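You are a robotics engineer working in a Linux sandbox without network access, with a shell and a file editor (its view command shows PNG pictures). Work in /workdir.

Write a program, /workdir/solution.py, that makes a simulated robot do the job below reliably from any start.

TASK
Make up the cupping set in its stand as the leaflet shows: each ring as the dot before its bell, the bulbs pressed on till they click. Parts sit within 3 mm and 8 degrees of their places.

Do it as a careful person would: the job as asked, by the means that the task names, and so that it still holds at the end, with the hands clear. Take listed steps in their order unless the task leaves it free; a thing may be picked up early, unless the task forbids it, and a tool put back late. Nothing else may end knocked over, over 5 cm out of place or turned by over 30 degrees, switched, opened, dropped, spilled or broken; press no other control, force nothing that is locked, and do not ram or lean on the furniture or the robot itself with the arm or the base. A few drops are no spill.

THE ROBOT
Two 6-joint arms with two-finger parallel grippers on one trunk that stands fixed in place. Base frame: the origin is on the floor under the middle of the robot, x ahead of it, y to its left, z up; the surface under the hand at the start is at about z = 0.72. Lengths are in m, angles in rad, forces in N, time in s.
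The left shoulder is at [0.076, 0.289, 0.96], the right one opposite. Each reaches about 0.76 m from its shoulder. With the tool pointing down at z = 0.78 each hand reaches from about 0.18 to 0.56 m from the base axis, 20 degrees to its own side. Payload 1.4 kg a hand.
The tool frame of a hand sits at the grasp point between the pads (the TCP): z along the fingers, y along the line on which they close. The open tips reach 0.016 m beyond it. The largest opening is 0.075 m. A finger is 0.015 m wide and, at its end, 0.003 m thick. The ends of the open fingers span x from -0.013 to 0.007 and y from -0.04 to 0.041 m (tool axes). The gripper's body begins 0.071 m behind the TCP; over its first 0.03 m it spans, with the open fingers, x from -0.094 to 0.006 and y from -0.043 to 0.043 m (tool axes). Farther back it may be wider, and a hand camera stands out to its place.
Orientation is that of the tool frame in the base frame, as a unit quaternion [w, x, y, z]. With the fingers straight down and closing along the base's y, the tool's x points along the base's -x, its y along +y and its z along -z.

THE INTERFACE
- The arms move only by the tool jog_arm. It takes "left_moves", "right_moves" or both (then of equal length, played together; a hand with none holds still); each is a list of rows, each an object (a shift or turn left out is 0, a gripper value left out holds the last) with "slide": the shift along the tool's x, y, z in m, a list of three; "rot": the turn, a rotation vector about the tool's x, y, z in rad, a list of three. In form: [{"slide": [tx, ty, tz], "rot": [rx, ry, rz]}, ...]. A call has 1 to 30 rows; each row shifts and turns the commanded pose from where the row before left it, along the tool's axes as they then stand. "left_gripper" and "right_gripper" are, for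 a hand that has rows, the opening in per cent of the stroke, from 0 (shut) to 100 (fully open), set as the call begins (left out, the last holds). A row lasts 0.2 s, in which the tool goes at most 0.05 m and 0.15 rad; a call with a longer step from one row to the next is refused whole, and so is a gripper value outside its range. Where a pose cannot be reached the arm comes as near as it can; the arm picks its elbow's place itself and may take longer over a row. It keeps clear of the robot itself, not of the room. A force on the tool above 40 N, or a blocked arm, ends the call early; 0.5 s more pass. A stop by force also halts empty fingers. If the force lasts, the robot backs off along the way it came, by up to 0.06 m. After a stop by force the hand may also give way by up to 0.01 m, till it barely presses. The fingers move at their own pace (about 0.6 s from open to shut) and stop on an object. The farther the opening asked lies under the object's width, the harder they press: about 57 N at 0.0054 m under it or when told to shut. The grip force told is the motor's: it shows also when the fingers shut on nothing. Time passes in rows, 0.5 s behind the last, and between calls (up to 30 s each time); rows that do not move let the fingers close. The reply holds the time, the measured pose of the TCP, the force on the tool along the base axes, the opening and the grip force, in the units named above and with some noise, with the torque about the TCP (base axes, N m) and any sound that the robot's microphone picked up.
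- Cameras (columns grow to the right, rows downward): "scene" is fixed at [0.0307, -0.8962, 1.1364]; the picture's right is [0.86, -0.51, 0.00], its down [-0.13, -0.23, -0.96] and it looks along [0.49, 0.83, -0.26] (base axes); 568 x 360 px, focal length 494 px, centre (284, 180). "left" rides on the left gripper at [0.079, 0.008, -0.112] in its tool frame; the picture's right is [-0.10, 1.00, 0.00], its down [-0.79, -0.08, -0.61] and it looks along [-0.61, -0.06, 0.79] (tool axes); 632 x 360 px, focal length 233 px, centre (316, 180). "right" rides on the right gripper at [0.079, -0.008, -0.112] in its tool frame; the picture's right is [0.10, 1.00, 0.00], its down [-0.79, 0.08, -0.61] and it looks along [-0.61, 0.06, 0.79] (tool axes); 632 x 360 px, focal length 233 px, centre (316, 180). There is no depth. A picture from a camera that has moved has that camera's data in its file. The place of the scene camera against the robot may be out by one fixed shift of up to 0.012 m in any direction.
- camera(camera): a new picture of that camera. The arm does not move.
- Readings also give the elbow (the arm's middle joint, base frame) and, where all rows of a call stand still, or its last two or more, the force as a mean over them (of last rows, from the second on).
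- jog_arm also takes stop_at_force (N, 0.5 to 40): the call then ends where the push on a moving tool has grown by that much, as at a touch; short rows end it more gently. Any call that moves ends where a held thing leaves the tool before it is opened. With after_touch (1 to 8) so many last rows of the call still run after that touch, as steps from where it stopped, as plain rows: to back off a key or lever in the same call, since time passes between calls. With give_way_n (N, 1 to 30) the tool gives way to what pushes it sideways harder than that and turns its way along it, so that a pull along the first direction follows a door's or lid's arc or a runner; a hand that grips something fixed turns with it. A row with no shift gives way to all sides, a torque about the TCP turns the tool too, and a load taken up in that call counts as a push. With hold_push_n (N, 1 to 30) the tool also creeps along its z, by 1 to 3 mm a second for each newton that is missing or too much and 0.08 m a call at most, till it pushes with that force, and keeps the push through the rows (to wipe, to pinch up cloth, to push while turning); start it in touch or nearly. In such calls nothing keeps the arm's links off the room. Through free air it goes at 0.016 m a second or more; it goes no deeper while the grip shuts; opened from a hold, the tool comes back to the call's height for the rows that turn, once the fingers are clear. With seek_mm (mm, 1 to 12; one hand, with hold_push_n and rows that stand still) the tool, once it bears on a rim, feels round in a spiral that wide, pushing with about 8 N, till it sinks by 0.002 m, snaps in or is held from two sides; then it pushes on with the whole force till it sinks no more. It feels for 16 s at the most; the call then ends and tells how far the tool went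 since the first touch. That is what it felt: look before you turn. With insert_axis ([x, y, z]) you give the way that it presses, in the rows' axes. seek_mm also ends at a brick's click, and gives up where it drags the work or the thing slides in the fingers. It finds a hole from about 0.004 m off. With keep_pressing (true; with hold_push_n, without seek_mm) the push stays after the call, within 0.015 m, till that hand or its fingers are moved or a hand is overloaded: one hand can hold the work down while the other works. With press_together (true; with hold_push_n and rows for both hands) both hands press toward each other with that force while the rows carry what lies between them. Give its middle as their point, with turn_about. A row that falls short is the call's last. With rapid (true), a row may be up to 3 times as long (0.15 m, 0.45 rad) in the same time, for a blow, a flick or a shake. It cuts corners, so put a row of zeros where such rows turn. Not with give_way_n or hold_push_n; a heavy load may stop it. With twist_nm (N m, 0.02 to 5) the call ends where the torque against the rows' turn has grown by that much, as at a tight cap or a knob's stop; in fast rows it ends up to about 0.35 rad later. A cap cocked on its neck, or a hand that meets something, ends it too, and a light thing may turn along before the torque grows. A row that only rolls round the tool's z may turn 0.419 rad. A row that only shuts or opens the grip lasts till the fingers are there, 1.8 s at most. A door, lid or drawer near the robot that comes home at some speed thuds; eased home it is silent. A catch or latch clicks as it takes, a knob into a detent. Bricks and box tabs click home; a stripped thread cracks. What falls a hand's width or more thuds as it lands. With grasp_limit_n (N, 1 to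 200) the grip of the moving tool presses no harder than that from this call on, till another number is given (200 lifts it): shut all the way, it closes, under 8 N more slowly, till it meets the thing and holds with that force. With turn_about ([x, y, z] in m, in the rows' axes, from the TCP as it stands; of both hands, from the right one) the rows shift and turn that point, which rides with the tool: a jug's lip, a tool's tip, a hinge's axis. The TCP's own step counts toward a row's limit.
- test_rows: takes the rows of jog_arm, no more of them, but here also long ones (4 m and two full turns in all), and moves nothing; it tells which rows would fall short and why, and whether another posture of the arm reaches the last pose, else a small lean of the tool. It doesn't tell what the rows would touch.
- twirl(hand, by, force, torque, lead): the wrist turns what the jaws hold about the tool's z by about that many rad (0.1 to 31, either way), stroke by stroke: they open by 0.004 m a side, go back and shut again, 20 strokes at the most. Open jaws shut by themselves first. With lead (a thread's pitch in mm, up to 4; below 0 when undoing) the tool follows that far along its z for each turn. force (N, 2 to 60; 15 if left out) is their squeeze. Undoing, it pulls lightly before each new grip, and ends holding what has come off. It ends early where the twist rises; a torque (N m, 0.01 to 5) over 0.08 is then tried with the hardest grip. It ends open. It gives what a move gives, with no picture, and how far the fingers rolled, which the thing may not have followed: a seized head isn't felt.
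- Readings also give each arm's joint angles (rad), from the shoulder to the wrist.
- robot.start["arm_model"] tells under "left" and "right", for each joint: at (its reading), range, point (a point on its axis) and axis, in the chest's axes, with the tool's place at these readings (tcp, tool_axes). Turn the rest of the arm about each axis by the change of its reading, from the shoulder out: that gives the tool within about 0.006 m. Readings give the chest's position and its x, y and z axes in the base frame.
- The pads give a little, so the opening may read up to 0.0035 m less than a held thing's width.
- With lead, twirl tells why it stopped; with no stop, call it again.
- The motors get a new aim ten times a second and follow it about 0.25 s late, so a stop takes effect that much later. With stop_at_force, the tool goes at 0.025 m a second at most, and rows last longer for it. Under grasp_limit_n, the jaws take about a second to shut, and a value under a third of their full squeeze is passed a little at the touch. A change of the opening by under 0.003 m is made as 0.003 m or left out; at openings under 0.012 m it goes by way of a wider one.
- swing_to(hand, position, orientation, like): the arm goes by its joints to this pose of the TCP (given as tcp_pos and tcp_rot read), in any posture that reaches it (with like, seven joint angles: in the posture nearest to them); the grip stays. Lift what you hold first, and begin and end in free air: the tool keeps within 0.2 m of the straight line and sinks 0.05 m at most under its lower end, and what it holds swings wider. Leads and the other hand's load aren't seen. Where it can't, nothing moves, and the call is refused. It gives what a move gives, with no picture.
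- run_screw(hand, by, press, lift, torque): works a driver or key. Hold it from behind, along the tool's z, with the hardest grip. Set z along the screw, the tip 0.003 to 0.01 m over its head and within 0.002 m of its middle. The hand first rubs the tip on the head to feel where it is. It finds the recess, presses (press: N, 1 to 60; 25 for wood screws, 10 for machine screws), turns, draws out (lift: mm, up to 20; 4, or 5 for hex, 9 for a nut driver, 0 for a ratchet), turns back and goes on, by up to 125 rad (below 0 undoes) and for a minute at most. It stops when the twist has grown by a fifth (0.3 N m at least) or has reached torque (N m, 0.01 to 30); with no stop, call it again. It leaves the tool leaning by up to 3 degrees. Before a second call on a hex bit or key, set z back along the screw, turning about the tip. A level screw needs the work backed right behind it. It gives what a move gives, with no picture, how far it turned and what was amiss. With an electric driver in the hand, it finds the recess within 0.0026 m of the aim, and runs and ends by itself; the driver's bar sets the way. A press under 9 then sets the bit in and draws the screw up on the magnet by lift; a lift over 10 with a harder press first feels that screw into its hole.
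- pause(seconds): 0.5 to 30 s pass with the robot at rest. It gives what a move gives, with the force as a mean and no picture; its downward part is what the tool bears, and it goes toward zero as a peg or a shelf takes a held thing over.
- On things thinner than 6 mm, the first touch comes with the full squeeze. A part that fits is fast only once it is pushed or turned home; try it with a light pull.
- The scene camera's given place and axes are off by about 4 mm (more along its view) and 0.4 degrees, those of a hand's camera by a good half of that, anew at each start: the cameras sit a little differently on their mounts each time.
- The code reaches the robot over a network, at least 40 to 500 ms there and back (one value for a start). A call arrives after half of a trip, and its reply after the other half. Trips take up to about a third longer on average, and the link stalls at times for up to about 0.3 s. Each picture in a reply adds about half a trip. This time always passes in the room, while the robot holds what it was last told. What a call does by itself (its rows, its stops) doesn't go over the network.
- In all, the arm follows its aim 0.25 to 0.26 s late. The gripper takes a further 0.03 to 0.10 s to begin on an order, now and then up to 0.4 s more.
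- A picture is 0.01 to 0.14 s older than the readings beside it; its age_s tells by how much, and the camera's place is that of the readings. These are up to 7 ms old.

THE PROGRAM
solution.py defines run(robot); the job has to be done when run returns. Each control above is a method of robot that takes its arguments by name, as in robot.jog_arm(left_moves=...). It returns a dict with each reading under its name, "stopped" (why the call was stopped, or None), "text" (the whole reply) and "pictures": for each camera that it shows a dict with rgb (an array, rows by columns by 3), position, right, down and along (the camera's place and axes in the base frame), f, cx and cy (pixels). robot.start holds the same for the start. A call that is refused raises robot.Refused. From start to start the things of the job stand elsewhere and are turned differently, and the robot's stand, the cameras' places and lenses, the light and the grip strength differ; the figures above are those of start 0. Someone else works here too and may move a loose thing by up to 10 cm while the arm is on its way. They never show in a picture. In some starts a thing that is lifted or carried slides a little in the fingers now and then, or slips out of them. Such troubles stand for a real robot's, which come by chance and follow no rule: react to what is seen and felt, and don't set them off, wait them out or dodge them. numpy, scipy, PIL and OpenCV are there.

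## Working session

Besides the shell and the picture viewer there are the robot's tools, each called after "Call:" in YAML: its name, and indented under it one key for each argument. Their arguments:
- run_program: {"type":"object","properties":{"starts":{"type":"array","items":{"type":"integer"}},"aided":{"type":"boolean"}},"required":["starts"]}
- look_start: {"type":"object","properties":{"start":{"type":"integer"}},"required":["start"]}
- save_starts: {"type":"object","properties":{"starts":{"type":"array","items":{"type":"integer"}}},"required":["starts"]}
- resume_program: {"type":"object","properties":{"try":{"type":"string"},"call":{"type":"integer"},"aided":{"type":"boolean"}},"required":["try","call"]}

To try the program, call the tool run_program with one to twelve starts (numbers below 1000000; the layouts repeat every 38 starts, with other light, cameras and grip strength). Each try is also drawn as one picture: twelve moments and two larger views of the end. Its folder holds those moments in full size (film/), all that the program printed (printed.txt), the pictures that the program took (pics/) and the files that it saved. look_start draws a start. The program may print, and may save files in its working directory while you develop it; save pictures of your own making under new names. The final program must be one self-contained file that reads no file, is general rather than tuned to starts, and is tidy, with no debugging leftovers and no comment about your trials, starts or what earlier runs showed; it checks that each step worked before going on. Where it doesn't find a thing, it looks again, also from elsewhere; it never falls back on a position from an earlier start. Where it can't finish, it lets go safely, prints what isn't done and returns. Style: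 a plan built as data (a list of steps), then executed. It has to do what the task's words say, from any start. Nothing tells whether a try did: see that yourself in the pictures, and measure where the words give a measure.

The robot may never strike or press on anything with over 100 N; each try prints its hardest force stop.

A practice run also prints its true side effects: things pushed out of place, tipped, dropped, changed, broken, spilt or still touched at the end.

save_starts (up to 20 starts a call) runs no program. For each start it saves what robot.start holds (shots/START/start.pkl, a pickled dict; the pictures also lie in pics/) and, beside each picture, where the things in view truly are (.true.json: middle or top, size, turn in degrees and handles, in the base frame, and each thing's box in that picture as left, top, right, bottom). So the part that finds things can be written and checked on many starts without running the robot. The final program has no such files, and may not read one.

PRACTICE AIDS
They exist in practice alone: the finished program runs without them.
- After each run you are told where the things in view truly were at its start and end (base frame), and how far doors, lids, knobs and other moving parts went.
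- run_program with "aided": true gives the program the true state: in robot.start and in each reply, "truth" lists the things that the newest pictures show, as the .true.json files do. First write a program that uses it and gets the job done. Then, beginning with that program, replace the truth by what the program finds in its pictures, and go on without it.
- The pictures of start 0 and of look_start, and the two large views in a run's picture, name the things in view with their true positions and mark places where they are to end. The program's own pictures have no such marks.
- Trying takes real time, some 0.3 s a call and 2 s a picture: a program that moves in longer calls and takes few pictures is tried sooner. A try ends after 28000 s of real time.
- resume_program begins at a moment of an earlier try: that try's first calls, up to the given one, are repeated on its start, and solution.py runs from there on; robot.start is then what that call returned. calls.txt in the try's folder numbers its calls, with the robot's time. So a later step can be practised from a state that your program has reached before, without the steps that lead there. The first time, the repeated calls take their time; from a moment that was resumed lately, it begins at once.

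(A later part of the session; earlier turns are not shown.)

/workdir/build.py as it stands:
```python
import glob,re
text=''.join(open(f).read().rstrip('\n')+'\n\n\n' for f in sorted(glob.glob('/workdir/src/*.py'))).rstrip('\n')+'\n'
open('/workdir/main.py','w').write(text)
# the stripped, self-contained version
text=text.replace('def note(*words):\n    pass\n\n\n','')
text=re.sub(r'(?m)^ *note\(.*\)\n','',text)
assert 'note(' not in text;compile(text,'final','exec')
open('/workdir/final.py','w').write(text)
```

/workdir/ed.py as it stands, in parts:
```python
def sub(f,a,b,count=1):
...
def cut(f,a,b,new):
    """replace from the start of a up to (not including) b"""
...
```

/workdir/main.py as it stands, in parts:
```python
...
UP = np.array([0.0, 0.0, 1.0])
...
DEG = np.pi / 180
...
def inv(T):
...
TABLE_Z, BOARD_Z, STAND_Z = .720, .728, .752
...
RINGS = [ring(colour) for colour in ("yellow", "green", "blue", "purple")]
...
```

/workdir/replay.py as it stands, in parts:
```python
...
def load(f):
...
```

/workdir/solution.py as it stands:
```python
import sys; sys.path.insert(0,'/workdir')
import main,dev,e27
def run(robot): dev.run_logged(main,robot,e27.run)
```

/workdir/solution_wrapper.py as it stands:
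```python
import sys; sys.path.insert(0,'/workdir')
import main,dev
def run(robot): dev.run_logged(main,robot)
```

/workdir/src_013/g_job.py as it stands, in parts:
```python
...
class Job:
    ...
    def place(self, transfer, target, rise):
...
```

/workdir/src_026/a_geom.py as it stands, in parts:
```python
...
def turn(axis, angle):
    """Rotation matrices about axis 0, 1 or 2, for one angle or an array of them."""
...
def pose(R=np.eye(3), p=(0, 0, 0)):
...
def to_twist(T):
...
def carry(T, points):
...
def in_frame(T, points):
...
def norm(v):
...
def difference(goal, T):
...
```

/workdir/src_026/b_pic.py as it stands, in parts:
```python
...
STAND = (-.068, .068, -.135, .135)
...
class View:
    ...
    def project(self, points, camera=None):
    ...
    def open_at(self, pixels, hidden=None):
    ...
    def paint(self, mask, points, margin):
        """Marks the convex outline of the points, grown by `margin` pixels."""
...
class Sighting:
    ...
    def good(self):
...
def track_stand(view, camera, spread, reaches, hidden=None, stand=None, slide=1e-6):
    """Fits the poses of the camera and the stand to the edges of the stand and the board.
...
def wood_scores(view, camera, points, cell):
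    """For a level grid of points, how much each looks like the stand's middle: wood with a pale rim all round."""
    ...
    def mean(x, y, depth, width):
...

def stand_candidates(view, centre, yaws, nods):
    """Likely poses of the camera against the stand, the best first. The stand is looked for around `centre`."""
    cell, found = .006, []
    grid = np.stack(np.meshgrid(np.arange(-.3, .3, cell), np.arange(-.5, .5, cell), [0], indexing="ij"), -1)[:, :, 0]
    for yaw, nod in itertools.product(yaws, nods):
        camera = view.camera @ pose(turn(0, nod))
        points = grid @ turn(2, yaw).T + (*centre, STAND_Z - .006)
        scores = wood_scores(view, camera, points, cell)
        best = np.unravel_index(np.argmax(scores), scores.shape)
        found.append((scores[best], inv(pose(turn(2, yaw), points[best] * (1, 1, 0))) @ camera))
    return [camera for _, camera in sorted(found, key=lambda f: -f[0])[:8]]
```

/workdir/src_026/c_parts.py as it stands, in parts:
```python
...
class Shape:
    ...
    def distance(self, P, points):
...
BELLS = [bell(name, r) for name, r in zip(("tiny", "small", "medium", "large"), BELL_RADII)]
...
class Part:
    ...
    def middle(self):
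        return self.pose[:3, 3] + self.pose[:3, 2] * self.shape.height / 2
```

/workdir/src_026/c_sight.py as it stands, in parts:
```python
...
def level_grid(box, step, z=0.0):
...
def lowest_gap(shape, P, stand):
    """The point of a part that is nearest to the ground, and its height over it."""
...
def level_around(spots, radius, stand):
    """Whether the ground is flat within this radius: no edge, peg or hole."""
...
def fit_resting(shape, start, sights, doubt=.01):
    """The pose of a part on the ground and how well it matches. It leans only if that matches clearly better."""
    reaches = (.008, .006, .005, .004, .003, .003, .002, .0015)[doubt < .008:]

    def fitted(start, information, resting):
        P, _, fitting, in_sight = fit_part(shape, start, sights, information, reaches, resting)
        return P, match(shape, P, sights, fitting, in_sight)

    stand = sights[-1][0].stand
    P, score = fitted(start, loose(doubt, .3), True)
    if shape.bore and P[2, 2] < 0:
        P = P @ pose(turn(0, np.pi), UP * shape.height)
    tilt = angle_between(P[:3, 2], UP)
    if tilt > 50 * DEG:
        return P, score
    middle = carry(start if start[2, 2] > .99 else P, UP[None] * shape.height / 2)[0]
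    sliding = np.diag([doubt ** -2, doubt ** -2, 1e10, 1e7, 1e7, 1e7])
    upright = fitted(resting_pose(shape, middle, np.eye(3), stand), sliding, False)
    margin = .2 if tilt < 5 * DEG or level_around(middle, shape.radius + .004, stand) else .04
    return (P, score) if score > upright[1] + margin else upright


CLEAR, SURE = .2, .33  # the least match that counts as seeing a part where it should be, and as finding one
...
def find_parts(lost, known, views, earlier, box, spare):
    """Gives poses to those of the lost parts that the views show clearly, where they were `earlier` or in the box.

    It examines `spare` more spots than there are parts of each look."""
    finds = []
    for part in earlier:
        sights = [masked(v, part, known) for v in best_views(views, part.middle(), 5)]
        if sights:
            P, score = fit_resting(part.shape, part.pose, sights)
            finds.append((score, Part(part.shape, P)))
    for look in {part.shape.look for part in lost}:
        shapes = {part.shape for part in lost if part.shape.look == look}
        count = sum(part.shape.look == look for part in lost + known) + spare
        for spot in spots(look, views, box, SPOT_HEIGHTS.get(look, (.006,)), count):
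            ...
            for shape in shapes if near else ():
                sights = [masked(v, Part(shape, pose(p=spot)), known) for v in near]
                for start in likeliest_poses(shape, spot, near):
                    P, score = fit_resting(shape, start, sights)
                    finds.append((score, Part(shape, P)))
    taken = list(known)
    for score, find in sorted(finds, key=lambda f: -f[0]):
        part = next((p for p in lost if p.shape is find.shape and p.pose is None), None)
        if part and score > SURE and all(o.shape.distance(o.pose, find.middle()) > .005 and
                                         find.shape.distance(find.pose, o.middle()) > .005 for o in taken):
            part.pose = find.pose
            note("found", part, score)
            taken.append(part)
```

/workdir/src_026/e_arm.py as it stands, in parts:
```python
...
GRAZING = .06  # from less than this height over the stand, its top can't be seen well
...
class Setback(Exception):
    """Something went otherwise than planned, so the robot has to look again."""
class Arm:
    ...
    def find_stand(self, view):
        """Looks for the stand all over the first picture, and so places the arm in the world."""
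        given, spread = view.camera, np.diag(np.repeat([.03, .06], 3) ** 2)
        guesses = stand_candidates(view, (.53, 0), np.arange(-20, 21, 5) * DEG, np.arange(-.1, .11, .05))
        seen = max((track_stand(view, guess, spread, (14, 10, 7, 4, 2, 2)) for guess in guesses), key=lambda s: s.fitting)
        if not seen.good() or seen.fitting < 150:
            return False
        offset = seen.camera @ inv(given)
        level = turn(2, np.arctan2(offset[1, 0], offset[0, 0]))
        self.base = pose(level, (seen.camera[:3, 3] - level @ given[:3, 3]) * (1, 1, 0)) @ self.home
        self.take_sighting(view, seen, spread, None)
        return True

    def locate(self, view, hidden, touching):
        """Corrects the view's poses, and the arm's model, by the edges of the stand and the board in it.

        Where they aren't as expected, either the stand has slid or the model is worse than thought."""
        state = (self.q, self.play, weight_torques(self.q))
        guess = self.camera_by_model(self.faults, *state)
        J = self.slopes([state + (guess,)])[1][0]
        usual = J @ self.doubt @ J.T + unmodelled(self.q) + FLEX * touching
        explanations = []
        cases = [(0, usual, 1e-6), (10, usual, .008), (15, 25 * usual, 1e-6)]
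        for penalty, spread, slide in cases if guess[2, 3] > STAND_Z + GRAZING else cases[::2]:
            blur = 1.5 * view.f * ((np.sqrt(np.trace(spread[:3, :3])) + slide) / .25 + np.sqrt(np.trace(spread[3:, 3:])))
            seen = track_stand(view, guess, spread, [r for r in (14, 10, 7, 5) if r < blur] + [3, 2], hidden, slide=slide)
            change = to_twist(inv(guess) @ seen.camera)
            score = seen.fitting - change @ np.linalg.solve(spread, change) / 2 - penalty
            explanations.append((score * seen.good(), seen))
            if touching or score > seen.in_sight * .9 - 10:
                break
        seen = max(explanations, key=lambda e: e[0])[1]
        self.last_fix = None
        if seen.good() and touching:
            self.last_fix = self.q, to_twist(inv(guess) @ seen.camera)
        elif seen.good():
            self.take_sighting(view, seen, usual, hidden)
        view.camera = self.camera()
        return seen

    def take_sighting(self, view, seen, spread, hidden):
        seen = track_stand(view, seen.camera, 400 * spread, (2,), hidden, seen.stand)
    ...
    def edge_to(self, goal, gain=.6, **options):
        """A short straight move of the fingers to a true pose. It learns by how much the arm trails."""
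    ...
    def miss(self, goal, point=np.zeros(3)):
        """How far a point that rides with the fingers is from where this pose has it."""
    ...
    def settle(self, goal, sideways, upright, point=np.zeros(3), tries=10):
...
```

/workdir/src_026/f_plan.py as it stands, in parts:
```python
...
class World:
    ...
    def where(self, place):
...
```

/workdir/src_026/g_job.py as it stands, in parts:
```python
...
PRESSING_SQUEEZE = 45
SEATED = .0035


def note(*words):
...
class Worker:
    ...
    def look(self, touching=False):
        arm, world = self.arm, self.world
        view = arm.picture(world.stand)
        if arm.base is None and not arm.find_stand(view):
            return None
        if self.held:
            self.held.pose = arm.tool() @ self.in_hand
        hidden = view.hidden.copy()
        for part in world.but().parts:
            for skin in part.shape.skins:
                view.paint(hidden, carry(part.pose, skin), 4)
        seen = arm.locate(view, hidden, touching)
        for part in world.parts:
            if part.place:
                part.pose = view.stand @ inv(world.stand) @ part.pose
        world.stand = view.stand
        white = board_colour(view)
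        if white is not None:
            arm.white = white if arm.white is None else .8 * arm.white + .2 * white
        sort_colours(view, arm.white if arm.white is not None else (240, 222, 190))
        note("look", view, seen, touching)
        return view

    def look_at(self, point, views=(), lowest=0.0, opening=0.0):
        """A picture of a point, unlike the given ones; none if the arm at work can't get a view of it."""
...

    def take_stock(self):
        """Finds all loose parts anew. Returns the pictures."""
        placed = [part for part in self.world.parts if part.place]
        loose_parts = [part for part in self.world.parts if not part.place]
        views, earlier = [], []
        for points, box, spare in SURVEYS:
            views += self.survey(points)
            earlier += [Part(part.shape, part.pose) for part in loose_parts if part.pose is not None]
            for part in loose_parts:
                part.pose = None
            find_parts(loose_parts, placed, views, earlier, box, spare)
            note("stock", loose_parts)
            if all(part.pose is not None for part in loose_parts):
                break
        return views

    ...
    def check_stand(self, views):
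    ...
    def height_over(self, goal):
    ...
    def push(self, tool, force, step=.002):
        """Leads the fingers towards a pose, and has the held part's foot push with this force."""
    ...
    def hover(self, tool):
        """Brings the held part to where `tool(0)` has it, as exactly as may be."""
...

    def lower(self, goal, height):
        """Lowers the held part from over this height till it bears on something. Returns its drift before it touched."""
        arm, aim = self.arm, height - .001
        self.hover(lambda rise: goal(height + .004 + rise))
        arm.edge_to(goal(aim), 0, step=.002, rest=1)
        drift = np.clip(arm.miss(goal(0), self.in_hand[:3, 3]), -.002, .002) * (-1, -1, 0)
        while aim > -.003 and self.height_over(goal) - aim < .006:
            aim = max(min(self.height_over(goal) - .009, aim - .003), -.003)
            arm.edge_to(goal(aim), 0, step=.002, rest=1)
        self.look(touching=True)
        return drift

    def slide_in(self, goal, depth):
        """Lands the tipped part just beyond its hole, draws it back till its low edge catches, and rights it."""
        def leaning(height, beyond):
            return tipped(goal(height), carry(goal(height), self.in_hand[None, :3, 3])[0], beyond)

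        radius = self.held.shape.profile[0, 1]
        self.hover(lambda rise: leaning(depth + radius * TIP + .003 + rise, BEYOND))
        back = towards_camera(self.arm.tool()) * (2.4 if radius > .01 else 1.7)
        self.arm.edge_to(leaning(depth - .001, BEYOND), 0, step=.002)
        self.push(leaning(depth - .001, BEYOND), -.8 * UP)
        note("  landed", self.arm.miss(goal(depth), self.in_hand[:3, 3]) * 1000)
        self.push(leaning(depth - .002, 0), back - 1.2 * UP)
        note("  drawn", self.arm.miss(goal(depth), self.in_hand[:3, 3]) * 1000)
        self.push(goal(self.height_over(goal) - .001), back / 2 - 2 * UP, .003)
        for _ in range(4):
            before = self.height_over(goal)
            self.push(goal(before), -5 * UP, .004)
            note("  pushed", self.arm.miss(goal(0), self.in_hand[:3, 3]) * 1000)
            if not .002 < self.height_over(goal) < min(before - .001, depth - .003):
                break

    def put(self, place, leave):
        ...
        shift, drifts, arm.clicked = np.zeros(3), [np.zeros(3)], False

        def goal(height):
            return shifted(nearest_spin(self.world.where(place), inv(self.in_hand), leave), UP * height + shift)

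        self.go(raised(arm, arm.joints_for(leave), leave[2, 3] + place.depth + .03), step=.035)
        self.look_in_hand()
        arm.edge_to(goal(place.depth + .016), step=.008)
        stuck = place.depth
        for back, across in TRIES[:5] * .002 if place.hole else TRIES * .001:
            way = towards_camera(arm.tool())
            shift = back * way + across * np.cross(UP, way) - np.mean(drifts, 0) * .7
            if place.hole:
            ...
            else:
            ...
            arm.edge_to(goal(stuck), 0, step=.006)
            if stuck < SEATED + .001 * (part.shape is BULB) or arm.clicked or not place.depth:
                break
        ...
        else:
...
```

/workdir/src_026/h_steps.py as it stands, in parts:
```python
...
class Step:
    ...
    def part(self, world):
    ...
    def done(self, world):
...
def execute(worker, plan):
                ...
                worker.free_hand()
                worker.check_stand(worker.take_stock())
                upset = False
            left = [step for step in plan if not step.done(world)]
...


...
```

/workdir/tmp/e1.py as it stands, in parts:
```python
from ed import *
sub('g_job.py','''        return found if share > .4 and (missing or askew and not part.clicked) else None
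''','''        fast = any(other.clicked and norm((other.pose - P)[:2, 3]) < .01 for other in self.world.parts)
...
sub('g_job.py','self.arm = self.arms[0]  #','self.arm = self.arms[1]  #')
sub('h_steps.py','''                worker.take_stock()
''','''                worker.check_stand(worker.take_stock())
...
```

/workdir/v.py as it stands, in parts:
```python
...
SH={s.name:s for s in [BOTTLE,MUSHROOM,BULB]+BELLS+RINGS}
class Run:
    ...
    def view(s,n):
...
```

```bash
cd /workdir && grep -h TRIAL runs/027_start3/out.txt | cut -d' ' -f1,4- | head -30 | cut -c1-170; echo; grep -h TRIAL runs/027_start5/out.txt | cut -d' ' -f1,4- | sort -k2,2 -s | cut -c1-170; python s1.py 027_start7; python s1.py 027_start35; grep -h shut runs/027_start{7,35}/out.txt | cut -c1-90
```

```text
94 A (0.2 0.4 16) (-1.2 0.5 11) (-3.9 0.8 6) (-3.9 0.6 1) (-3.9 0.6 1) (-3.8 0.6 1) bell t 2 bulb 0.82 3 OK
106 B (-0.3 0.3 18) (-2.2 0.8 15) (2.2 0.5 11) (1.2 0.5 8) (0.1 0.5 7) (3.7 0.3 3) (0.3 0.5 1) (-0.0 0.2 1) bell t 1 bulb 0.82 4 OK
116 C (0.0 0.1 18) (-2.0 0.2 11) (2.2 -0.2 3) (-2.6 0.4 0) (-2.9 0.4 1) bell t 3 bulb 0.82 3 OK
129 A (0.7 0.5 14) (-0.6 0.5 13) (-1.3 0.2 8) (-0.6 0.1 1) (-1.5 -0.1 1) (-1.4 -0.4 1) bell t 1 bulb 0.82 3 OK
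141 B (-0.6 -0.1 15) (0.8 -0.2 10) (0.4 -0.2 8) (3.1 -0.1 2) (2.8 0.4 3) bell t 3 bulb 0.821 4 OK
152 C (0.2 0.1 17) (-1.3 0.4 13) (0.1 -0.2 10) (-1.6 -0.1 10) (-1.9 -0.2 11) bell t 2 bulb 0.829 3 FAIL
162 A (0.4 0.6 16) (-1.0 0.4 15) (-1.4 -0.0 10) (-3.1 -0.4 8) (-2.7 -0.9 8) bell t 0 bulb 0.827 3 FAIL
173 B (-0.5 -0.2 17) (0.4 1.0 10) (-0.3 0.9 9) (-1.0 0.5 8) (-1.0 0.3 9) bell t 0 bulb 0.828 3 FAIL
182 C (-0.4 0.4 18) (-1.1 0.5 15) (1.1 0.3 10) (-1.0 0.5 10) (-1.2 -0.2 11) bell t 2 bulb 0.83 3 FAIL
194 A (0.4 -0.4 15) (-0.8 -0.2 12) (-1.9 -0.9 4) (-3.1 -0.8 1) (-3.1 -0.8 1) bell t 1 bulb 0.82 3 OK
203 B (-0.2 -0.4 16) (-2.0 -0.3 16) (4.0 -0.6 11) (2.8 -0.6 10) (2.5 -0.5 11) bell t 1 bulb 0.83 4 FAIL
214 C (-0.4 0.2 16) (0.6 -0.0 10) (2.2 -0.8 3) (-1.6 -0.1 0) (-1.9 -0.4 1) bell t 2 bulb 0.82 3 OK
223 A (0.4 0.2 15) (0.3 0.2 13) (-1.4 0.3 9) (-4.7 0.6 9) (-4.7 0.3 9) bell t 3 bulb 0.828 2 FAIL
234 B (-0.5 0.2 16) (-1.0 0.3 11) (1.1 0.3 8) (3.2 -0.7 2) (2.8 -0.5 3) bell t 3 bulb 0.822 4 OK
246 C (-0.6 -0.2 17) (-1.4 -0.7 12) (-0.8 -0.6 8) (1.6 -0.4 1) (1.1 -0.3 2) bell t 2 bulb 0.821 4 OK
256 A (-0.0 -0.7 15) (-2.2 -0.5 14) (-2.2 -0.5 10) (-5.1 -0.3 9) (-5.1 -0.3 10) bell t 2 bulb 0.828 2 FAIL
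270 B (-1.0 0.3 16) (-0.9 -0.0 12) (1.3 -0.3 9) (0.6 -0.3 8) (3.2 -0.4 3) (0.1 -0.4 0) (-0.2 -0.5 1) bell t 0 bulb 0.82 4 OK
282 C (0.6 0.0 16) (0.2 0.1 11) (-0.4 0.3 8) (1.3 0.3 2) (1.0 -0.1 2) bell t 2 bulb 0.821 4 OK
295 A (0.3 0.7 15) (-1.8 0.9 16) (-1.1 0.8 13) (-2.3 0.9 9) (-4.4 1.0 9) (-4.1 0.9 9) bell t 2 bulb 0.827 3 FAIL
307 B (-0.4 -0.3 17) (0.3 -0.3 10) (-0.1 -0.7 9) (2.2 -0.5 2) (2.1 -0.5 2) bell t 2 bulb 0.821 4 OK
316 C (-0.1 -0.6 16) (-2.3 -1.0 16) (4.3 -1.4 11) (0.6 -0.9 10) (0.2 -0.8 11) bell t 3 bulb 0.83 3 FAIL
327 A (0.1 0.4 17) (-0.3 -0.2 11) (-1.6 -0.5 4) (-3.0 -0.4 1) (-2.6 -0.7 1) bell t 1 bulb 0.82 3 OK
339 B (-1.5 -0.4 16) (-0.2 0.4 10) (-0.0 0.4 8) (2.4 0.9 2) (2.0 0.5 3) bell t 3 bulb 0.821 4 OK
350 C (0.2 0.8 16) (-1.1 0.7 15) (4.7 0.4 10) (1.9 -0.1 7) (1.3 -0.0 7) (1.2 0.1 8) bell t 4 bulb 0.827 3 FAIL
362 A (0.2 -0.8 14) (-0.1 0.2 11) (-0.1 0.8 4) (-0.8 1.0 -2) (-0.5 0.9 -2) bell t 104 bulb 0.816 4 OK
374 B (-1.6 0.4 16) (-1.3 0.3 13) (6.9 -0.6 6) (15.8 -1.2 -8) (15.8 -2.2 -8) bell t 104 bulb 0.811 7 OK
384 C (-0.2 0.1 18) (-3.1 0.3 14) (2.7 -0.1 8) (11.1 -0.7 -6) (11.4 -0.7 -6) bell t 104 bulb 0.813 6 OK
396 A (-0.2 -0.4 17) (-0.8 0.3 13) (-1.2 0.2 7) (-1.0 0.1 2) (-1.6 0.1 1) (-1.4 0.1 1) bell t 104 bulb 0.82 4 OK
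407 B (0.9 0.3 15) (0.4 0.4 10) (6.3 0.2 2) (6.4 0.6 2) bell t 104 bulb 0.821 6 OK
419 C (0.4 0.1 15) (-2.3 0.8 16) (2.7 0.3 11) (11.2 -1.7 -1) (11.3 -2.2 -1) bell t 104 bulb 0.818 6 OK

88 A (0.1 0.1 18) (0.0 0.5 11) (0.3 -1.2 8) (0.2 -1.0 9) bell t 1 bulb 0.827 1 FAIL
119 A (0.6 -0.4 18) (0.5 -0.8 12) (0.3 -1.0 10) (0.6 -0.8 10) bell t 1 bulb 0.828 2 FAIL
149 A (-0.3 0.4 15) (-0.0 -2.4 15) (1.0 -3.0 11) (1.6 -3.1 11) (1.7 -3.0 11) bell t 1 bulb 0.829 3 FAIL
184 A (-0.0 0.3 16) (-0.5 -0.4 13) (-0.3 -0.8 10) (0.2 -0.5 10) bell t 0 bulb 0.828 3 FAIL
214 A (0.5 0.1 16) (0.2 -0.7 12) (0.7 -0.7 9) (0.3 -0.7 10) bell t 1 bulb 0.828 4 FAIL
244 A (-0.4 0.6 16) (-0.1 -1.1 15) (-0.2 -1.4 11) (0.2 -2.2 11) (0.4 -2.2 11) bell t 1 bulb 0.829 3 FAIL
272 A (0.2 -0.4 18) (0.6 -0.8 14) (0.7 -1.3 11) (0.5 -1.3 11) bell t 0 bulb 0.829 4 FAIL
306 A (0.4 -0.4 17) (0.2 -1.5 15) (0.1 -1.5 11) (0.6 -0.6 9) (0.4 -0.8 9) bell t 0 bulb 0.827 3 FAIL
339 A (0.8 -0.0 18) (0.2 -1.5 15) (0.3 -0.9 11) (0.3 -1.1 11) (0.3 -1.0 11) bell t 0 bulb 0.829 3 FAIL
369 A (0.0 -0.6 17) (-0.1 -1.4 13) (0.3 -1.5 11) (0.1 -1.6 11) bell t 0 bulb 0.829 3 FAIL
399 A (0.2 -0.5 16) (0.7 0.6 10) (1.2 -1.3 10) (1.2 -1.2 10) bell t 1 bulb 0.828 4 FAIL
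427 A (0.4 0.0 17) (0.3 0.1 13) (0.4 0.4 6) (0.5 0.3 2) (-0.0 0.0 2) bell t 0 bulb 0.82 3 OK
460 A (0.2 0.5 15) (-0.5 -1.5 14) (-0.3 -1.9 11) (-0.2 -2.1 11) (0.1 -2.0 11) bell t 0 bulb 0.829 3 FAIL
490 A (-0.3 1.1 12) (-0.4 -0.3 13) (-0.4 -1.2 10) (-0.4 -1.2 10) bell t 0 bulb 0.828 3 FAIL
100 B (-0.1 0.0 14) (-0.1 0.3 12) (-2.0 2.5 5) (-1.2 0.5 1) (-1.2 0.8 1) bell t 0 bulb 0.819 1 OK
128 B (-0.4 0.0 18) (-1.6 -1.1 12) (-2.6 -0.4 9) (-3.7 0.7 1) (-3.1 0.8 2) bell t 1 bulb 0.82 1 OK
162 B (0.4 1.2 13) (0.2 0.2 13) (-2.7 0.1 9) (-3.0 0.1 8) (-4.1 0.9 1) (-3.7 0.7 2) bell t 1 bulb 0.82 2 OK
194 B (-0.4 -0.1 17) (-0.4 0.1 10) (-1.9 1.7 4) (-1.6 1.7 1) (-1.7 1.5 2) bell t 0 bulb 0.82 3 OK
224 B (-0.0 -0.5 16) (-0.2 -1.0 13) (-2.2 2.4 4) (-2.4 2.0 1) (-2.1 1.7 2) bell t 0 bulb 0.82 2 OK
253 B (0.7 -0.1 17) (0.2 -0.9 15) (-1.9 1.3 12) (-2.8 2.0 2) (-2.6 1.9 2) bell t 1 bulb 0.82 2 OK
284 B (0.3 0.0 17) (0.3 0.3 13) (-1.3 1.6 7) (-1.8 1.8 1) (-2.1 1.4 2) bell t 0 bulb 0.82 3 OK
318 B (0.3 0.6 15) (-0.3 -0.7 13) (-1.6 0.1 9) (-1.2 0.1 7) (-3.1 0.6 1) (-3.2 0.4 2) bell t 1 bulb 0.82 2 OK
349 B (0.1 -0.8 18) (0.8 0.8 11) (0.4 0.5 11) (0.3 0.6 10) (0.7 0.7 11) bell t 0 bulb 0.829 3 FAIL
380 B (0.4 -0.3 15) (-0.4 0.3 11) (-1.0 0.3 9) (-2.3 1.5 1) (-2.2 1.5 2) bell t 0 bulb 0.82 2 OK
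408 B (0.5 0.4 17) (-0.2 -1.1 16) (-1.7 1.8 10) (-3.4 2.5 2) (-2.9 1.9 2) bell t 0 bulb 0.82 2 OK
438 B (-0.0 -0.6 17) (0.1 -0.3 10) (-1.4 1.0 3) (-1.3 0.5 1) (-1.0 0.3 2) bell t 1 bulb 0.82 3 OK
469 B (-0.1 -0.6 18) (0.3 1.2 9) (-1.0 2.5 2) (-1.1 2.3 2) bell t 1 bulb 0.82 3 OK
500 B (-0.1 -0.5 16) (0.1 0.5 10) (-1.1 1.6 3) (-1.0 1.5 1) (-0.9 1.2 2) bell t 0 bulb 0.82 2 OK
109 C (0.1 0.6 16) (0.2 0.6 12) (-1.2 0.7 8) (-2.3 0.7 1) (-2.2 0.9 2) bell t 0 bulb 0.82 1 OK
137 C (-0.5 0.5 17) (-0.4 -1.1 14) (-1.6 0.3 11) (-2.5 0.9 1) (-3.1 1.0 2) bell t 1 bulb 0.82 1 OK
174 C (-1.4 0.1 17) (-0.1 -1.7 15) (-0.3 0.6 9) (-0.3 0.3 8) (-0.7 0.3 9) bell t 0 bulb 0.827 3 FAIL
204 C (-0.7 0.2 15) (-0.8 -0.6 13) (-0.7 0.4 8) (-2.1 1.3 1) (-1.7 1.1 2) bell t 1 bulb 0.82 2 OK
235 C (-0.4 -0.2 18) (0.1 -0.1 11) (0.0 -0.4 10) (-0.2 0.2 8) (-0.2 0.4 8) (-1.0 0.3 8) bell t 0 bulb 0.826 3 FAIL
264 C (0.5 -0.3 18) (0.3 -1.7 14) (-0.1 -0.7 10) (-0.5 0.1 8) (-0.5 0.1 8) (-1.0 0.3 9) bell t 0 bulb 0.827 3 FAIL
296 C (-0.3 0.8 15) (-0.5 -0.4 12) (-0.6 0.2 8) (-1.4 0.8 1) (-1.2 0.6 2) bell t 0 bulb 0.82 3 OK
330 C (-0.7 -1.2 18) (-0.5 -0.4 13) (-0.0 1.0 11) (-0.1 -0.2 10) (0.6 0.2 11) bell t 0 bulb 0.829 3 FAIL
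358 C (-0.5 -0.5 18) (-0.5 -0.1 13) (-1.0 0.1 10) (-2.4 1.8 1) (-2.7 1.2 2) bell t 0 bulb 0.82 2 OK
390 C (-0.2 0.4 16) (-0.2 -0.1 12) (-0.1 0.3 9) (-0.7 1.4 1) (-0.7 1.1 2) bell t 0 bulb 0.82 3 OK
417 C (-0.6 0.4 18) (-0.7 -0.7 14) (-0.9 -0.1 9) (-2.5 0.9 1) (-2.4 0.6 2) bell t 1 bulb 0.82 3 OK
450 C (-0.1 -0.1 15) (0.0 0.1 13) (-0.9 1.4 10) (-2.2 1.9 1) (-2.2 1.7 2) bell t 1 bulb 0.82 2 OK
479 C (0.1 -0.8 18) (0.0 -0.7 14) (-0.3 1.2 9) (-1.4 1.4 1) (-1.0 1.5 2) bell t 0 bulb 0.82 2 OK
509 C (0.0 -0.2 18) (-0.1 -1.4 14) (-0.3 0.3 8) (-1.3 1.4 1) (-1.2 1.3 2) bell t 1 bulb 0.819 1 OK
7 clicks 0 30:>tin(l14,12 1.0)x0 !45 stopped in row 4 (left hand): the held thing left the tool; ! 74:>tin(l19,19 0.5)x1 108:>tin(l3,5 0.6)x1 138:>tin(l5,3 0.6)x1 171:>tin(l3,5 0.3)x1 203:>tin(l6,6 0.6)x1 234:>tin(l6,5 0.6)x1 263:>tin(l5,3 0.6)x1 296:>tin(r3,27 1.2)x1 328:>tin(l3,5 0.4)x0 !343 stopped in row 4 (left hand): the held thing left the tool; ! 372:>tin(r24,5 1.1)x1 411 872s END cpu 130
35 clicks 0 31:>tin(l20,3 0.8)x1 61:>tin(r29,33 1.4)x1 93:>tin(l3,3 0.4)x0 96:>tin(l1,1 0.4)x1 127:>tin(l1,1 0.4)x0 129:>tin(l6,4 0.4)x1 157:>tin(l3,3 0.4)x1 186:>tin(l3,5 0.5)x1 216:>tin(l5,3 0.5)x0 218:>tin(l11,11 0.6)x1 249:>tin(l11,11 0.6)x1 277 491s END cpu 99
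42 141s shut 0.0286 0.03 33.5 [-14.4   0.9   9.7] [ 56.4  -0.1 -10.1]
88 276s shut 0.0284 0.03 33.4 [-16.3   1.4   3.7] [57.1 -0.2 -4.9]
119 322s shut 0.0286 0.03 33.1 [-12.9   0.2   0.6] [55.3 -0.5 15.1]
150 378s shut 0.0288 0.03 32.8 [-13.6  -0.2   0.3] [55.3  0.2 15. ]
186 434s shut 0.0292 0.03 32.7 [-14.6   1.1   1.3] [55.4  0.  14.7]
213 476s shut 0.0288 0.03 34.0 [-13.7  -1.    0.9] [56.5  0.1  9.7]
245 535s shut 0.0288 0.03 33.3 [15.8  0.3  0.9] [-56.5  -0.2   9.8]
275 589s shut 0.0288 0.03 33.0 [-15.3   0.3  -0.9] [55.4 -0.1 14.7]
307 648s shut 0.0288 0.03 33.8 [13.9  0.1  8.5] [-55.4  -0.1  14.8]
340 705s shut 0.0288 0.03 33.0 [14.4 -0.2 -2. ] [-55.3   0.1  15.1]
390 839s shut 0.0288 0.03 33.7 [-13.6  -0.2   4.6] [55.4  0.1 14.6]
42 136s shut 0.0291 0.03 32.8 [14.9  0.5  5.2] [-55.3   0.2  14.9]
73 185s shut 0.0291 0.03 33.8 [-14.4  -0.7  12.2] [ 55.3   0.1 -14.9]
108 244s shut 0.0286 0.03 32.5 [-14.1  -0.4   8.1] [ 55.4  -0.  -14.7]
140 295s shut 0.029 0.03 33.4 [-14.4  -0.4   1.1] [56.4  0.2 10.1]
167 328s shut 0.0285 0.03 33.5 [-15.3   0.3  -1.7] [55.2 -0.2 15.2]
197 372s shut 0.0285 0.03 33.0 [-15.1   0.2   0.5] [55.4 -0.1 14.8]
228 427s shut 0.0288 0.03 33.1 [15.6 -0.2  4.9] [-57.3   0.   -0.2]
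259 468s shut 0.0293 0.03 29.6 [15.3 -0.4  3.8] [-57.3   0.2  -0.1]
```

```bash
cd /workdir && awk '($1>=36 && $1<=47)||($1>=337 && $1<=345)' runs/027_start7/out.txt | cut -c1-260; grep "stock tiny" runs/027_start7/out.txt; cat > tmp/t.py <<'EOF'
import sys;sys.path.insert(0,'/workdir')
from s4 import *
for d in ['027_start7','027_start35','025_start13','025_start16']:
    c,V,N,S=pickle.load(open('runs/'+d+'/log.pkl','rb'));V={v['n']:v for v in V}
    for l in open('runs/'+d+'/out.txt'):
        w=l.split()
        if w[2]=='shut' and w[4]=='0.03':
            n=int(w[0]);v=V.get(n+3) or V[n+1];h=v['h']
            if abs(v['in_hand'][2,2])>.6: continue
            o=[]
            for k in range(n,n+6):
                name,a,r=c[k-1]
                if name=='jog_arm': o.append('%d rows w%.1f f%.0f%s'%(len(a[h+'_moves']),r[h+'_width']*1000,r[h+'_grip_force'],' STOP' if r['stopped'] else ''))
            tool=V[n+1]['C']@inv(v['hand_eye']);t=[t for t in V[n+1]['truth'] if 'tiny' in t['name']][0]
            print(d,n,in_frame(tool,t['centre']-S)*1000,o)
EOF
python tmp/t.py
```

```text
36 133s refit tiny bell at [ 39.2 322.8  15.2] t89 err [ 1.2 -0.2  1.2] true t94 58/100 0.64 1.0 
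39 136s refit tiny bell at [ 39.2 322.5  15. ] t90 err [ 1.2 -0.5  1. ] true t94 63/100 0.57 1.0 
41 139s at [-0.2  0.4  0.7]
42 141s shut 0.0286 0.03 33.5 [-14.4   0.9   9.7] [ 56.4  -0.1 -10.1]
43 141s   stand now [-0.1 -0.4] -0.2
43 141s held tiny bell at [ 38.5 321.9  14.8] t90 err [ 0.5 -2.1  0.8] true t95 0/0 0.46 0.7 hand [16.1 -0.   4.3] [ 56.4  -0.1 -10.1]
44 144s   call stopped in row 4 (left hand): the held thing left the tool; the commanded pose is now the measured one
45 145s SETBACK stopped in row 4 (left hand): the held thing left the tool; the commanded pose is now the measured one
338 701s refit tiny bell at [-59.  201.9  22. ] t105 err [ 0.  -0.1 -0. ] true t104 60/100 0.60 1.0 
339 703s at [0.3 0.1 1.2]
340 705s shut 0.0288 0.03 33.0 [14.4 -0.2 -2. ] [-55.3   0.1  15.1]
341 705s held tiny bell at [-59.  201.8  22.1] t105 err [-0.  -0.2  1.1] true t103 0/0 0.48 0.5 hand [-15.5   0.    6.2] [-55.3   0.1  15.1]
342 708s   call stopped in row 4 (left hand): the held thing left the tool; the commanded pose is now the measured one
343 709s SETBACK stopped in row 4 (left hand): the held thing left the tool; the commanded pose is now the measured one
30 90s   stock tiny bell at [ 38.5 324.5  14.6] t92 err [0.5 1.5 0.6] true t94 0.65
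74 224s   stock tiny bell at [ 59.2 330.5  13.9] t104 err [ 0.2  0.5 -0.1] true t104 0.70
372 787s   stock tiny bell at [-66.1 205.2  22. ] t105 err [-0.1  0.2  0. ] true t104 0.63
027_start7 42 [18.   1.2  4.9] ['5 rows w28.6 f34', '4 rows w16.6 f0 STOP', '5 rows w0.0 f10', '3 rows w47.6 f0']
027_start7 88 [16.7  0.6  1.7] ['5 rows w28.4 f33', '4 rows w28.4 f34', '20 rows w28.4 f34']
027_start7 119 [16.1  0.3  8.7] ['5 rows w28.6 f33', '4 rows w28.6 f33', '30 rows w28.6 f34', '15 rows w28.6 f34']
027_start7 150 [15.9 -0.8  9.4] ['5 rows w28.8 f33', '5 rows w28.8 f33', '30 rows w28.4 f31', '15 rows w28.4 f31']
027_start7 186 [14.7  0.1  7.4] ['5 rows w29.2 f33', '4 rows w29.2 f33', '26 rows w29.2 f33']
027_start7 213 [17.6 -1.5  6.4] ['5 rows w28.8 f34', '5 rows w28.8 f34', '30 rows w28.8 f33', '16 rows w28.8 f34']
027_start7 245 [-15.6  -0.8   6.4] ['5 rows w28.8 f33', '5 rows w28.8 f33', '30 rows w28.8 f33', '13 rows w28.8 f33']
027_start7 275 [15.1 -0.8  8. ] ['5 rows w28.8 f33', '4 rows w28.8 f34', '30 rows w28.8 f33', '14 rows w28.8 f33']
027_start7 307 [-14.4  -0.2  17.4] ['5 rows w28.8 f34', '4 rows w28.8 f34', '30 rows w28.4 f33', '9 rows w28.4 f33']
027_start7 340 [-15.4   0.3   7.3] ['5 rows w28.8 f33', '4 rows w10.8 f0 STOP', '5 rows w0.0 f14', '3 rows w47.8 f0']
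027_start7 390 [16.7 -0.4 13.5] ['5 rows w28.8 f34', '5 rows w28.8 f33', '30 rows w28.8 f33', '23 rows w28.8 f34']
027_start35 42 [-14.1  -1.   13.8] ['5 rows w29.1 f33', '5 rows w29.1 f33', '25 rows w29.1 f33']
027_start35 73 [16.7  0.   4.4] ['5 rows w29.1 f34', '5 rows w29.1 f34', '30 rows w29.1 f33', '8 rows w29.1 f33']
027_start35 108 [13.7 -0.   8.3] ['5 rows w28.6 f32', '4 rows w28.6 f33', '30 rows w28.6 f33']
027_start35 140 [16.6  0.9  7.1] ['5 rows w29.0 f33', '5 rows w29.0 f34', '29 rows w29.0 f33']
027_start35 167 [14.  -0.1  7.8] ['5 rows w28.5 f34', '4 rows w28.5 f33', '29 rows w28.5 f33']
027_start35 197 [16.2  1.1  9.4] ['5 rows w28.5 f33', '5 rows w28.5 f33', '30 rows w28.5 f33', '13 rows w28.5 f33']
027_start35 228 [-16.7   0.4   5.3] ['5 rows w28.8 f33', '5 rows w28.8 f33', '30 rows w28.8 f33', '11 rows w28.8 f33']
027_start35 259 [-16.1  -0.2   4.6] ['5 rows w29.3 f30', '5 rows w29.3 f30', '30 rows w29.3 f29', '11 rows w29.3 f30']
025_start13 42 [16.9  0.9  8.5] ['5 rows w28.4 f32', '5 rows w0.0 f16 STOP', '5 rows w0.0 f18', '3 rows w47.9 f0']
025_start13 85 [16.8 -0.1  5.3] ['5 rows w28.4 f32', '5 rows w28.4 f32', '23 rows w28.4 f32']
025_start16 277 [16.9  0.7  7.9] ['5 rows w28.6 f32', '5 rows w28.6 f33', '30 rows w0.0 f5 STOP']
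```

```bash
cd /workdir; cat > tmp/e.py <<'EOF'
from ed import *
cut('g_job.py','    def lower(self','    def slide_in','''    def lower(self, goal, height):
        """Lowers the held part from over this height till it bears on something. Returns its drift before it touched."""
        self.hover(lambda rise: goal(height + .004 + rise))
        self.arm.edge_to(goal(height - .001), 0, step=.002, rest=1)
        drift = np.clip(self.arm.miss(goal(0), self.in_hand[:3, 3]), -.002, .002) * (-1, -1, 0)
        self.push(goal(self.height_over(goal)), -1.5 * UP)
        for _ in range(5):
            before = self.height_over(goal)
            self.push(goal(before), -3 * UP)
            if not -TOO_DEEP < self.height_over(goal) < before - .001:
                break
        return drift

''')
sub('g_job.py','SEATED = .0035\n','''SEATED, TOO_DEEP = .0035, .005  # how far over and under its place a part may seem to bear
SNUG = .0115  # the last of the way onto a bell, on which a ring or bulb fits closely
''')
sub('g_job.py','''        stuck = place.depth
        for back''','''        if place.depth > SNUG and not place.hole:
            arm.settle(goal(place.depth + .004), .001, .003, self.in_hand[:3, 3], 4)
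        stuck = min(place.depth, SNUG)
        for back''')
sub('g_job.py','''            if stuck < SEATED + .001''','''            if stuck < -TOO_DEEP and place.depth and not arm.clicked:
                raise Setback(f"there is nothing under the {part.shape.name}")
            if stuck < SEATED + .001''')
# rings round a neck, parts that have fallen into a place
cut('c_sight.py','        if part and score > SURE','            part.pose = find.pose','''        if part and score > SURE and not any(find.overlaps(other) or other.overlaps(find) for other in taken):
''')
sub('c_parts.py','''        return self.pose[:3, 3] + self.pose[:3, 2] * self.shape.height / 2
''','''        return self.pose[:3, 3] + self.pose[:3, 2] * self.shape.height / 2

    def overlaps(self, other):
        """Whether its middle lies in the other part, unless it is a ring round that part's neck."""
        threaded = self.shape.bore and other.shape in BELLS and in_frame(other.pose, self.middle())[2] > .04
        return not threaded and other.shape.distance(other.pose, self.middle()) < .005
''')
sub('c_sight.py','''    margin = .2 if tilt < 5 * DEG or level_around(middle, shape.radius + .004, stand) else .04
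    return (P, score) if score > upright[1] + margin else upright''','''    propped = tilt > 5 * DEG or abs(lowest_gap(shape, P, stand)[1]) > .004
    margin = .04 if propped and not level_around(middle, shape.radius + .004, stand) else .2
    return (P, score) if score > upright[1] + margin else upright''')
sub('c_sight.py','It leans only if that matches clearly better.','It stands flat unless the views say otherwise.')
sub('g_job.py','''    def take_stock(self):
        """Finds all loose parts anew. Returns the pictures."""''','''    def take_stock(self, guesses=()):
        """Finds all loose parts anew, also where the guesses have them. Returns the pictures."""''')
sub('g_job.py','views, earlier = [], []','views, guesses = [], list(guesses)')
sub('g_job.py','earlier += [Part','guesses += [Part')
sub('g_job.py','views, earlier, box','views, guesses, box')
sub('c_sight.py','views, earlier, box','views, guesses, box')
sub('c_sight.py','where they were `earlier` or in the box','where `guesses` have them or in the box')
sub('c_sight.py','for part in earlier:','for part in guesses:')
sub('h_steps.py','''                worker.check_stand(worker.take_stock())
''','''                vacant = [Part(s.shape, world.where(s.place)) for s in plan if s.action == "put" and not s.done(world)]
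                worker.check_stand(worker.take_stock(vacant))
''')
# a stand that has been moved far
cut('e_arm.py','        explanations = []','        seen = max(explanations','''        explanations = []

        def explain(penalty, spread, slide=1e-6, stand=None):
            blur = 1.5 * view.f * ((np.sqrt(np.trace(spread[:3, :3])) + slide) / .25 + np.sqrt(np.trace(spread[3:, 3:])))
            seen = track_stand(view, guess, spread, [r for r in (14, 10, 7, 5) if r < blur] + [3, 2], hidden, stand, slide)
            change = to_twist(inv(guess) @ seen.camera)
            explanations.append(((seen.fitting - change @ np.linalg.solve(spread, change) / 2 - penalty) * seen.good(), seen))

        def explained(share):
            return touching or any(score > seen.in_sight * share - 10 for score, seen in explanations)

        explain(0, usual)
        if not explained(.9) and guess[2, 3] > STAND_Z + GRAZING:
            explain(10, usual, .008)
        if not explained(.9):
            explain(15, 25 * usual)
        if not explained(.65) and guess[2, 3] > STAND_Z + GRAZING:
            for camera in stand_candidates(view, (0, 0), np.arange(-36, 37, 6) * DEG, (0,))[:3]:
                explain(60, usual, .012, view.camera @ inv(camera))
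''')
sub('e_arm.py',"either the stand has slid or the model is worse than thought","the stand has slid or been moved, or the model is worse than thought")
sub('g_job.py','''        world.stand = view.stand
''','''        jump, world.stand = norm(difference(view.stand, world.stand) * np.repeat([1, .1], 3)), view.stand
''')
sub('g_job.py','''        note("look", view, seen, touching)
''','''        note("look", view, seen, touching)
        if jump > .02:
            raise Setback("the stand has been moved")
''')
EOF
PYTHONPATH=. python tmp/e.py && python build.py && cat > r3.py <<'EOF'
# offline: is a far-moved stand found again, and is it never moved wrongly?
from v import *
import time
class A(Arm):
    def __init__(s,C,q): s.C=C;s.q=q;s.play=np.zeros(6);s.faults=np.zeros(31);s.doubt=np.zeros((31,31));s.last_fix=None
    def camera_by_model(s,*a): return s.C
    def slopes(s,x): return None,np.zeros((1,6,31))
    def take_sighting(s,view,seen,*a): view.stand=seen.stand
def test(d):
    R=Run(d);rng=np.random.default_rng(0);o=[]
    for n in sorted(R.V)[1::3]:
        w=R.V[n]
        if w['touching']: continue
        res=[]
        for off in (0,rng.uniform(.02,.1)):
            v=R.view(n);a=rng.uniform(0,6.3) if rng.random()<.5 else rng.choice([1.57,-1.57]);D=pose(turn(2,rng.normal()*off*3),(off*np.cos(a),off*np.sin(a),0));true=v.stand;v.stand=D@true;start=v.stand
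            hidden=v.hidden.copy()
            for name,P,pl in w['parts']:
                if P is not None:
                    for skin in SH[name].skins: v.paint(hidden,carry(D@P if pl else P,skin),4)
            A(v.camera,w['q']).locate(v,hidden,False);e=lambda X:norm(difference(v.stand,X)*np.repeat([1,.1],3))
            res.append('ok' if e(true)<.006 else 'same' if e(start)<.02 else 'WRONG')
        o.append((d,n,round(w['C'][2,3]-STAND_Z,2),w['counts'],*res))
    return o
from multiprocessing import Pool
import collections
o=sum(Pool(2).map(test,sys.argv[1:]),[])
print(collections.Counter((x[3][1]>120,)+x[4:] for x in o));print([x for x in o if 'WRONG' in x][:12])
EOF
time python r3.py 026_start{1,3,5,20}
```

```text
Counter({(False, 'ok', 'same'): 106, (True, 'ok', 'same'): 92, (True, 'ok', 'ok'): 35, (True, 'ok', 'WRONG'): 13, (False, 'ok', 'WRONG'): 1, (False, 'ok', 'ok'): 1})
[('026_start1', 166, np.float64(0.16), (153, 222), 'ok', 'WRONG'), ('026_start1', 219, np.float64(0.12), (137, 172), 'ok', 'WRONG'), ('026_start1', 255, np.float64(0.1), (141, 180), 'ok', 'WRONG'), ('026_start1', 273, np.float64(0.09), (128, 155), 'ok', 'WRONG'), ('026_start1', 439, np.float64(0.13), (195, 223), 'ok', 'WRONG'), ('026_start1', 505, np.float64(0.13), (104, 134), 'ok', 'WRONG'), ('026_start3', 830, np.float64(0.19), (140, 160), 'ok', 'WRONG'), ('026_start5', 202, np.float64(0.15), (188, 227), 'ok', 'WRONG'), ('026_start5', 324, np.float64(0.22), (104, 140), 'ok', 'WRONG'), ('026_start5', 455, np.float64(0.19), (136, 167), 'ok', 'WRONG'), ('026_start5', 877, np.float64(0.17), (133, 161), 'ok', 'WRONG'), ('026_start5', 911, np.float64(0.18), (173, 198), 'ok', 'WRONG')]
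real	0m33.202s
user	0m58.173s
sys	0m0.475s
```

```bash
cd /workdir && cat > tmp/t.py <<'EOF'
import sys;sys.path.insert(0,'/workdir')
from v import *
for d in ['026_start1','026_start5','026_start16']:
    R=Run(d)
    for n in sorted(R.V):
        w=R.V[n];C=w['C']
        if w['touching'] or w['counts'][1]<215 or n%3: continue
        v=R.view(n);cs=[v.camera@inv(c) for c in stand_candidates(view=v,centre=(0,0),yaws=np.arange(-36,37,6)*DEG+.05,nods=(0,))[:3]]
        vis=v.open_at(v.project(level_grid(STAND,.01,STAND_Z))).mean()
        print(d[9:],n,w['counts'],'%.2f'%vis,[tuple(np.r_[c[:2,3]*1000,c[1,0]*57.3].round().astype(int).tolist()) for c in cs])
EOF
python tmp/t.py
```

```text
1 3 (321, 382) 1.00 [(-6, -2, 3), (-6, -2, -3), (0, -2, 9)]
1 9 (205, 247) 0.25 [(-97, -300, 26), (-25, -1, -15), (20, -392, 3)]
1 15 (234, 323) 0.90 [(12, -4, -9), (7, 2, -15), (17, -15, -3)]
1 18 (363, 412) 1.00 [(-6, 4, -3), (-6, 4, 3), (1, 4, -9)]
1 294 (193, 233) 0.87 [(-6, 4, -3), (-6, -2, 3), (-7, 3, 9)]
1 303 (221, 265) 1.00 [(-12, -3, 3), (-12, -4, 9), (-18, -1, -3)]
1 321 (180, 227) 0.92 [(0, -2, -3), (0, -2, -9), (0, -2, 3)]
1 447 (188, 216) 0.30 [(208, -338, 15), (-6, -2, -3), (-18, -3, 3)]
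1 474 (209, 238) 0.86 [(0, -8, -3), (-167, 341, 36), (0, -8, 3)]
1 642 (195, 220) 0.90 [(17, -336, -31), (41, -340, -26), (65, -330, -21)]
1 651 (219, 262) 1.00 [(0, 10, 3), (0, 4, -3), (-2, 10, 9)]
1 756 (194, 223) 0.89 [(5, -321, -31), (9, -324, -26), (46, -335, 36)]
1 810 (201, 227) 0.95 [(17, -336, -31), (0, -8, -3), (0, -2, -9)]
1 813 (173, 223) 0.91 [(-6, 10, 3), (-5, 10, -3), (-196, 348, 36)]
5 3 (335, 386) 0.98 [(-6, -2, 3), (-6, -2, -3), (0, -2, 9)]
5 9 (187, 225) 0.25 [(-102, -303, 26), (-95, -307, 31), (-88, -312, 36)]
5 15 (206, 256) 0.78 [(19, -25, 3), (18, -3, -3), (100, -319, -31)]
5 18 (384, 428) 0.99 [(-6, 4, -3), (-6, 4, 3), (1, 4, -9)]
5 30 (225, 284) 0.80 [(19, 15, -3), (12, 5, 3), (8, 15, -9)]
5 153 (245, 318) 1.00 [(6, 4, 3), (0, 4, -3), (-2, 10, 9)]
5 168 (187, 220) 0.80 [(19, 15, -3), (15, 20, -9), (62, 337, -31)]
5 534 (183, 216) 0.98 [(239, -339, 26), (0, -2, -3), (0, -2, 3)]
5 537 (177, 218) 0.95 [(255, -331, 26), (76, 288, -3), (73, 302, -9)]
5 933 (204, 230) 0.90 [(-208, 372, -9), (254, -297, 20), (-224, 407, -3)]
5 936 (199, 222) 0.94 [(17, -336, -31), (0, -8, -3), (0, -2, -9)]
16 3 (397, 434) 1.00 [(-6, -2, 3), (0, -2, -3), (0, -2, 9)]
16 15 (250, 291) 0.88 [(12, -7, 3), (6, -2, -3), (6, -3, -9)]
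16 18 (350, 390) 0.97 [(-6, -2, 3), (-6, -2, -3), (-6, -3, 9)]
16 24 (215, 250) 0.29 [(-17, -7, 15), (62, -395, 3), (56, -400, 9)]
16 30 (247, 328) 0.86 [(5, 5, 9), (17, 11, 3), (1, -2, 15)]
16 84 (145, 222) 0.84 [(-9, -18, 36), (-42, -7, 15), (-35, -9, 20)]
16 261 (230, 273) 0.88 [(-6, -2, -3), (-6, -2, 3), (1, 4, -9)]
```

```bash
cd /workdir && cat > tmp/e.py <<'EOF'
from ed import *
sub('b_pic.py','def stand_candidates(view, centre, yaws, nods):','def stand_candidates(view, centre, radius, yaws, nods):')
sub('b_pic.py','scores = wood_scores(view, camera, points, cell)','scores = wood_scores(view, camera, points, cell) - (norm(grid) > radius)')
sub('e_arm.py','stand_candidates(view, (.53, 0), np','stand_candidates(view, (.53, 0), .3, np')
sub('e_arm.py','''        if not explained(.65) and guess[2, 3] > STAND_Z + GRAZING:
            for camera in stand_candidates(view, (0, 0), np.arange(-36, 37, 6) * DEG, (0,))[:3]:
                explain(60, usual''','''        if not explained(.7) and view.open_at(view.project(level_grid(STAND, .02, STAND_Z))).mean() > .8:
            for camera in stand_candidates(view, (0, 0), .12, np.arange(-36, 37, 6) * DEG, (0,)):
                explain(40, usual''')
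EOF
PYTHONPATH=. python tmp/e.py && python build.py && sed -i "s/if w\['touching'\]: continue/if w['touching'] or w['counts'][1]<140 or (lambda v:v.open_at(v.project(level_grid(STAND,.02,STAND_Z))).mean())(R.view(n))<.8: continue/; s/\[1::3\]/[1:]/" r3.py && time python r3.py 026_start{1,3,5,20,16,17} | cut -c1-900
```

```text
Counter({(True, 'ok', 'ok'): 171, (True, 'ok', 'same'): 44, (True, 'ok', 'WRONG'): 17})
[('026_start1', 493, np.float64(0.14), (120, 141), 'ok', 'WRONG'), ('026_start1', 753, np.float64(0.22), (165, 195), 'ok', 'WRONG'), ('026_start3', 630, np.float64(0.18), (187, 213), 'ok', 'WRONG'), ('026_start3', 804, np.float64(0.19), (151, 184), 'ok', 'WRONG'), ('026_start3', 830, np.float64(0.19), (140, 160), 'ok', 'WRONG'), ('026_start5', 679, np.float64(0.23), (137, 188), 'ok', 'WRONG'), ('026_start5', 911, np.float64(0.18), (173, 198), 'ok', 'WRONG'), ('026_start16', 335, np.float64(0.12), (142, 180), 'ok', 'WRONG'), ('026_start16', 603, np.float64(0.21), (167, 201), 'ok', 'WRONG'), ('026_start16', 658, np.float64(0.14), (134, 153), 'ok', 'WRONG'), ('026_start16', 661, np.float64(0.13), (146, 160), 'ok', 'WRONG'), ('026_start16', 682, np.float64(0.13), (143, 164), 'ok', 'WRONG')]
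real	1m11.383s
user	2m17.166s
sys	0m0.719s
```

```bash
cd /workdir && cp solution_wrapper.py solution.py && python - <<'EOF'
import main
from main import *
a=Part(BELLS[0],np.eye(4));r=Part(RINGS[0],pose(p=(0,0,.05)));print(a.overlaps(r),r.overlaps(a),Part(RINGS[0],np.eye(4)).overlaps(a))
EOF
```

```text
False False True
```

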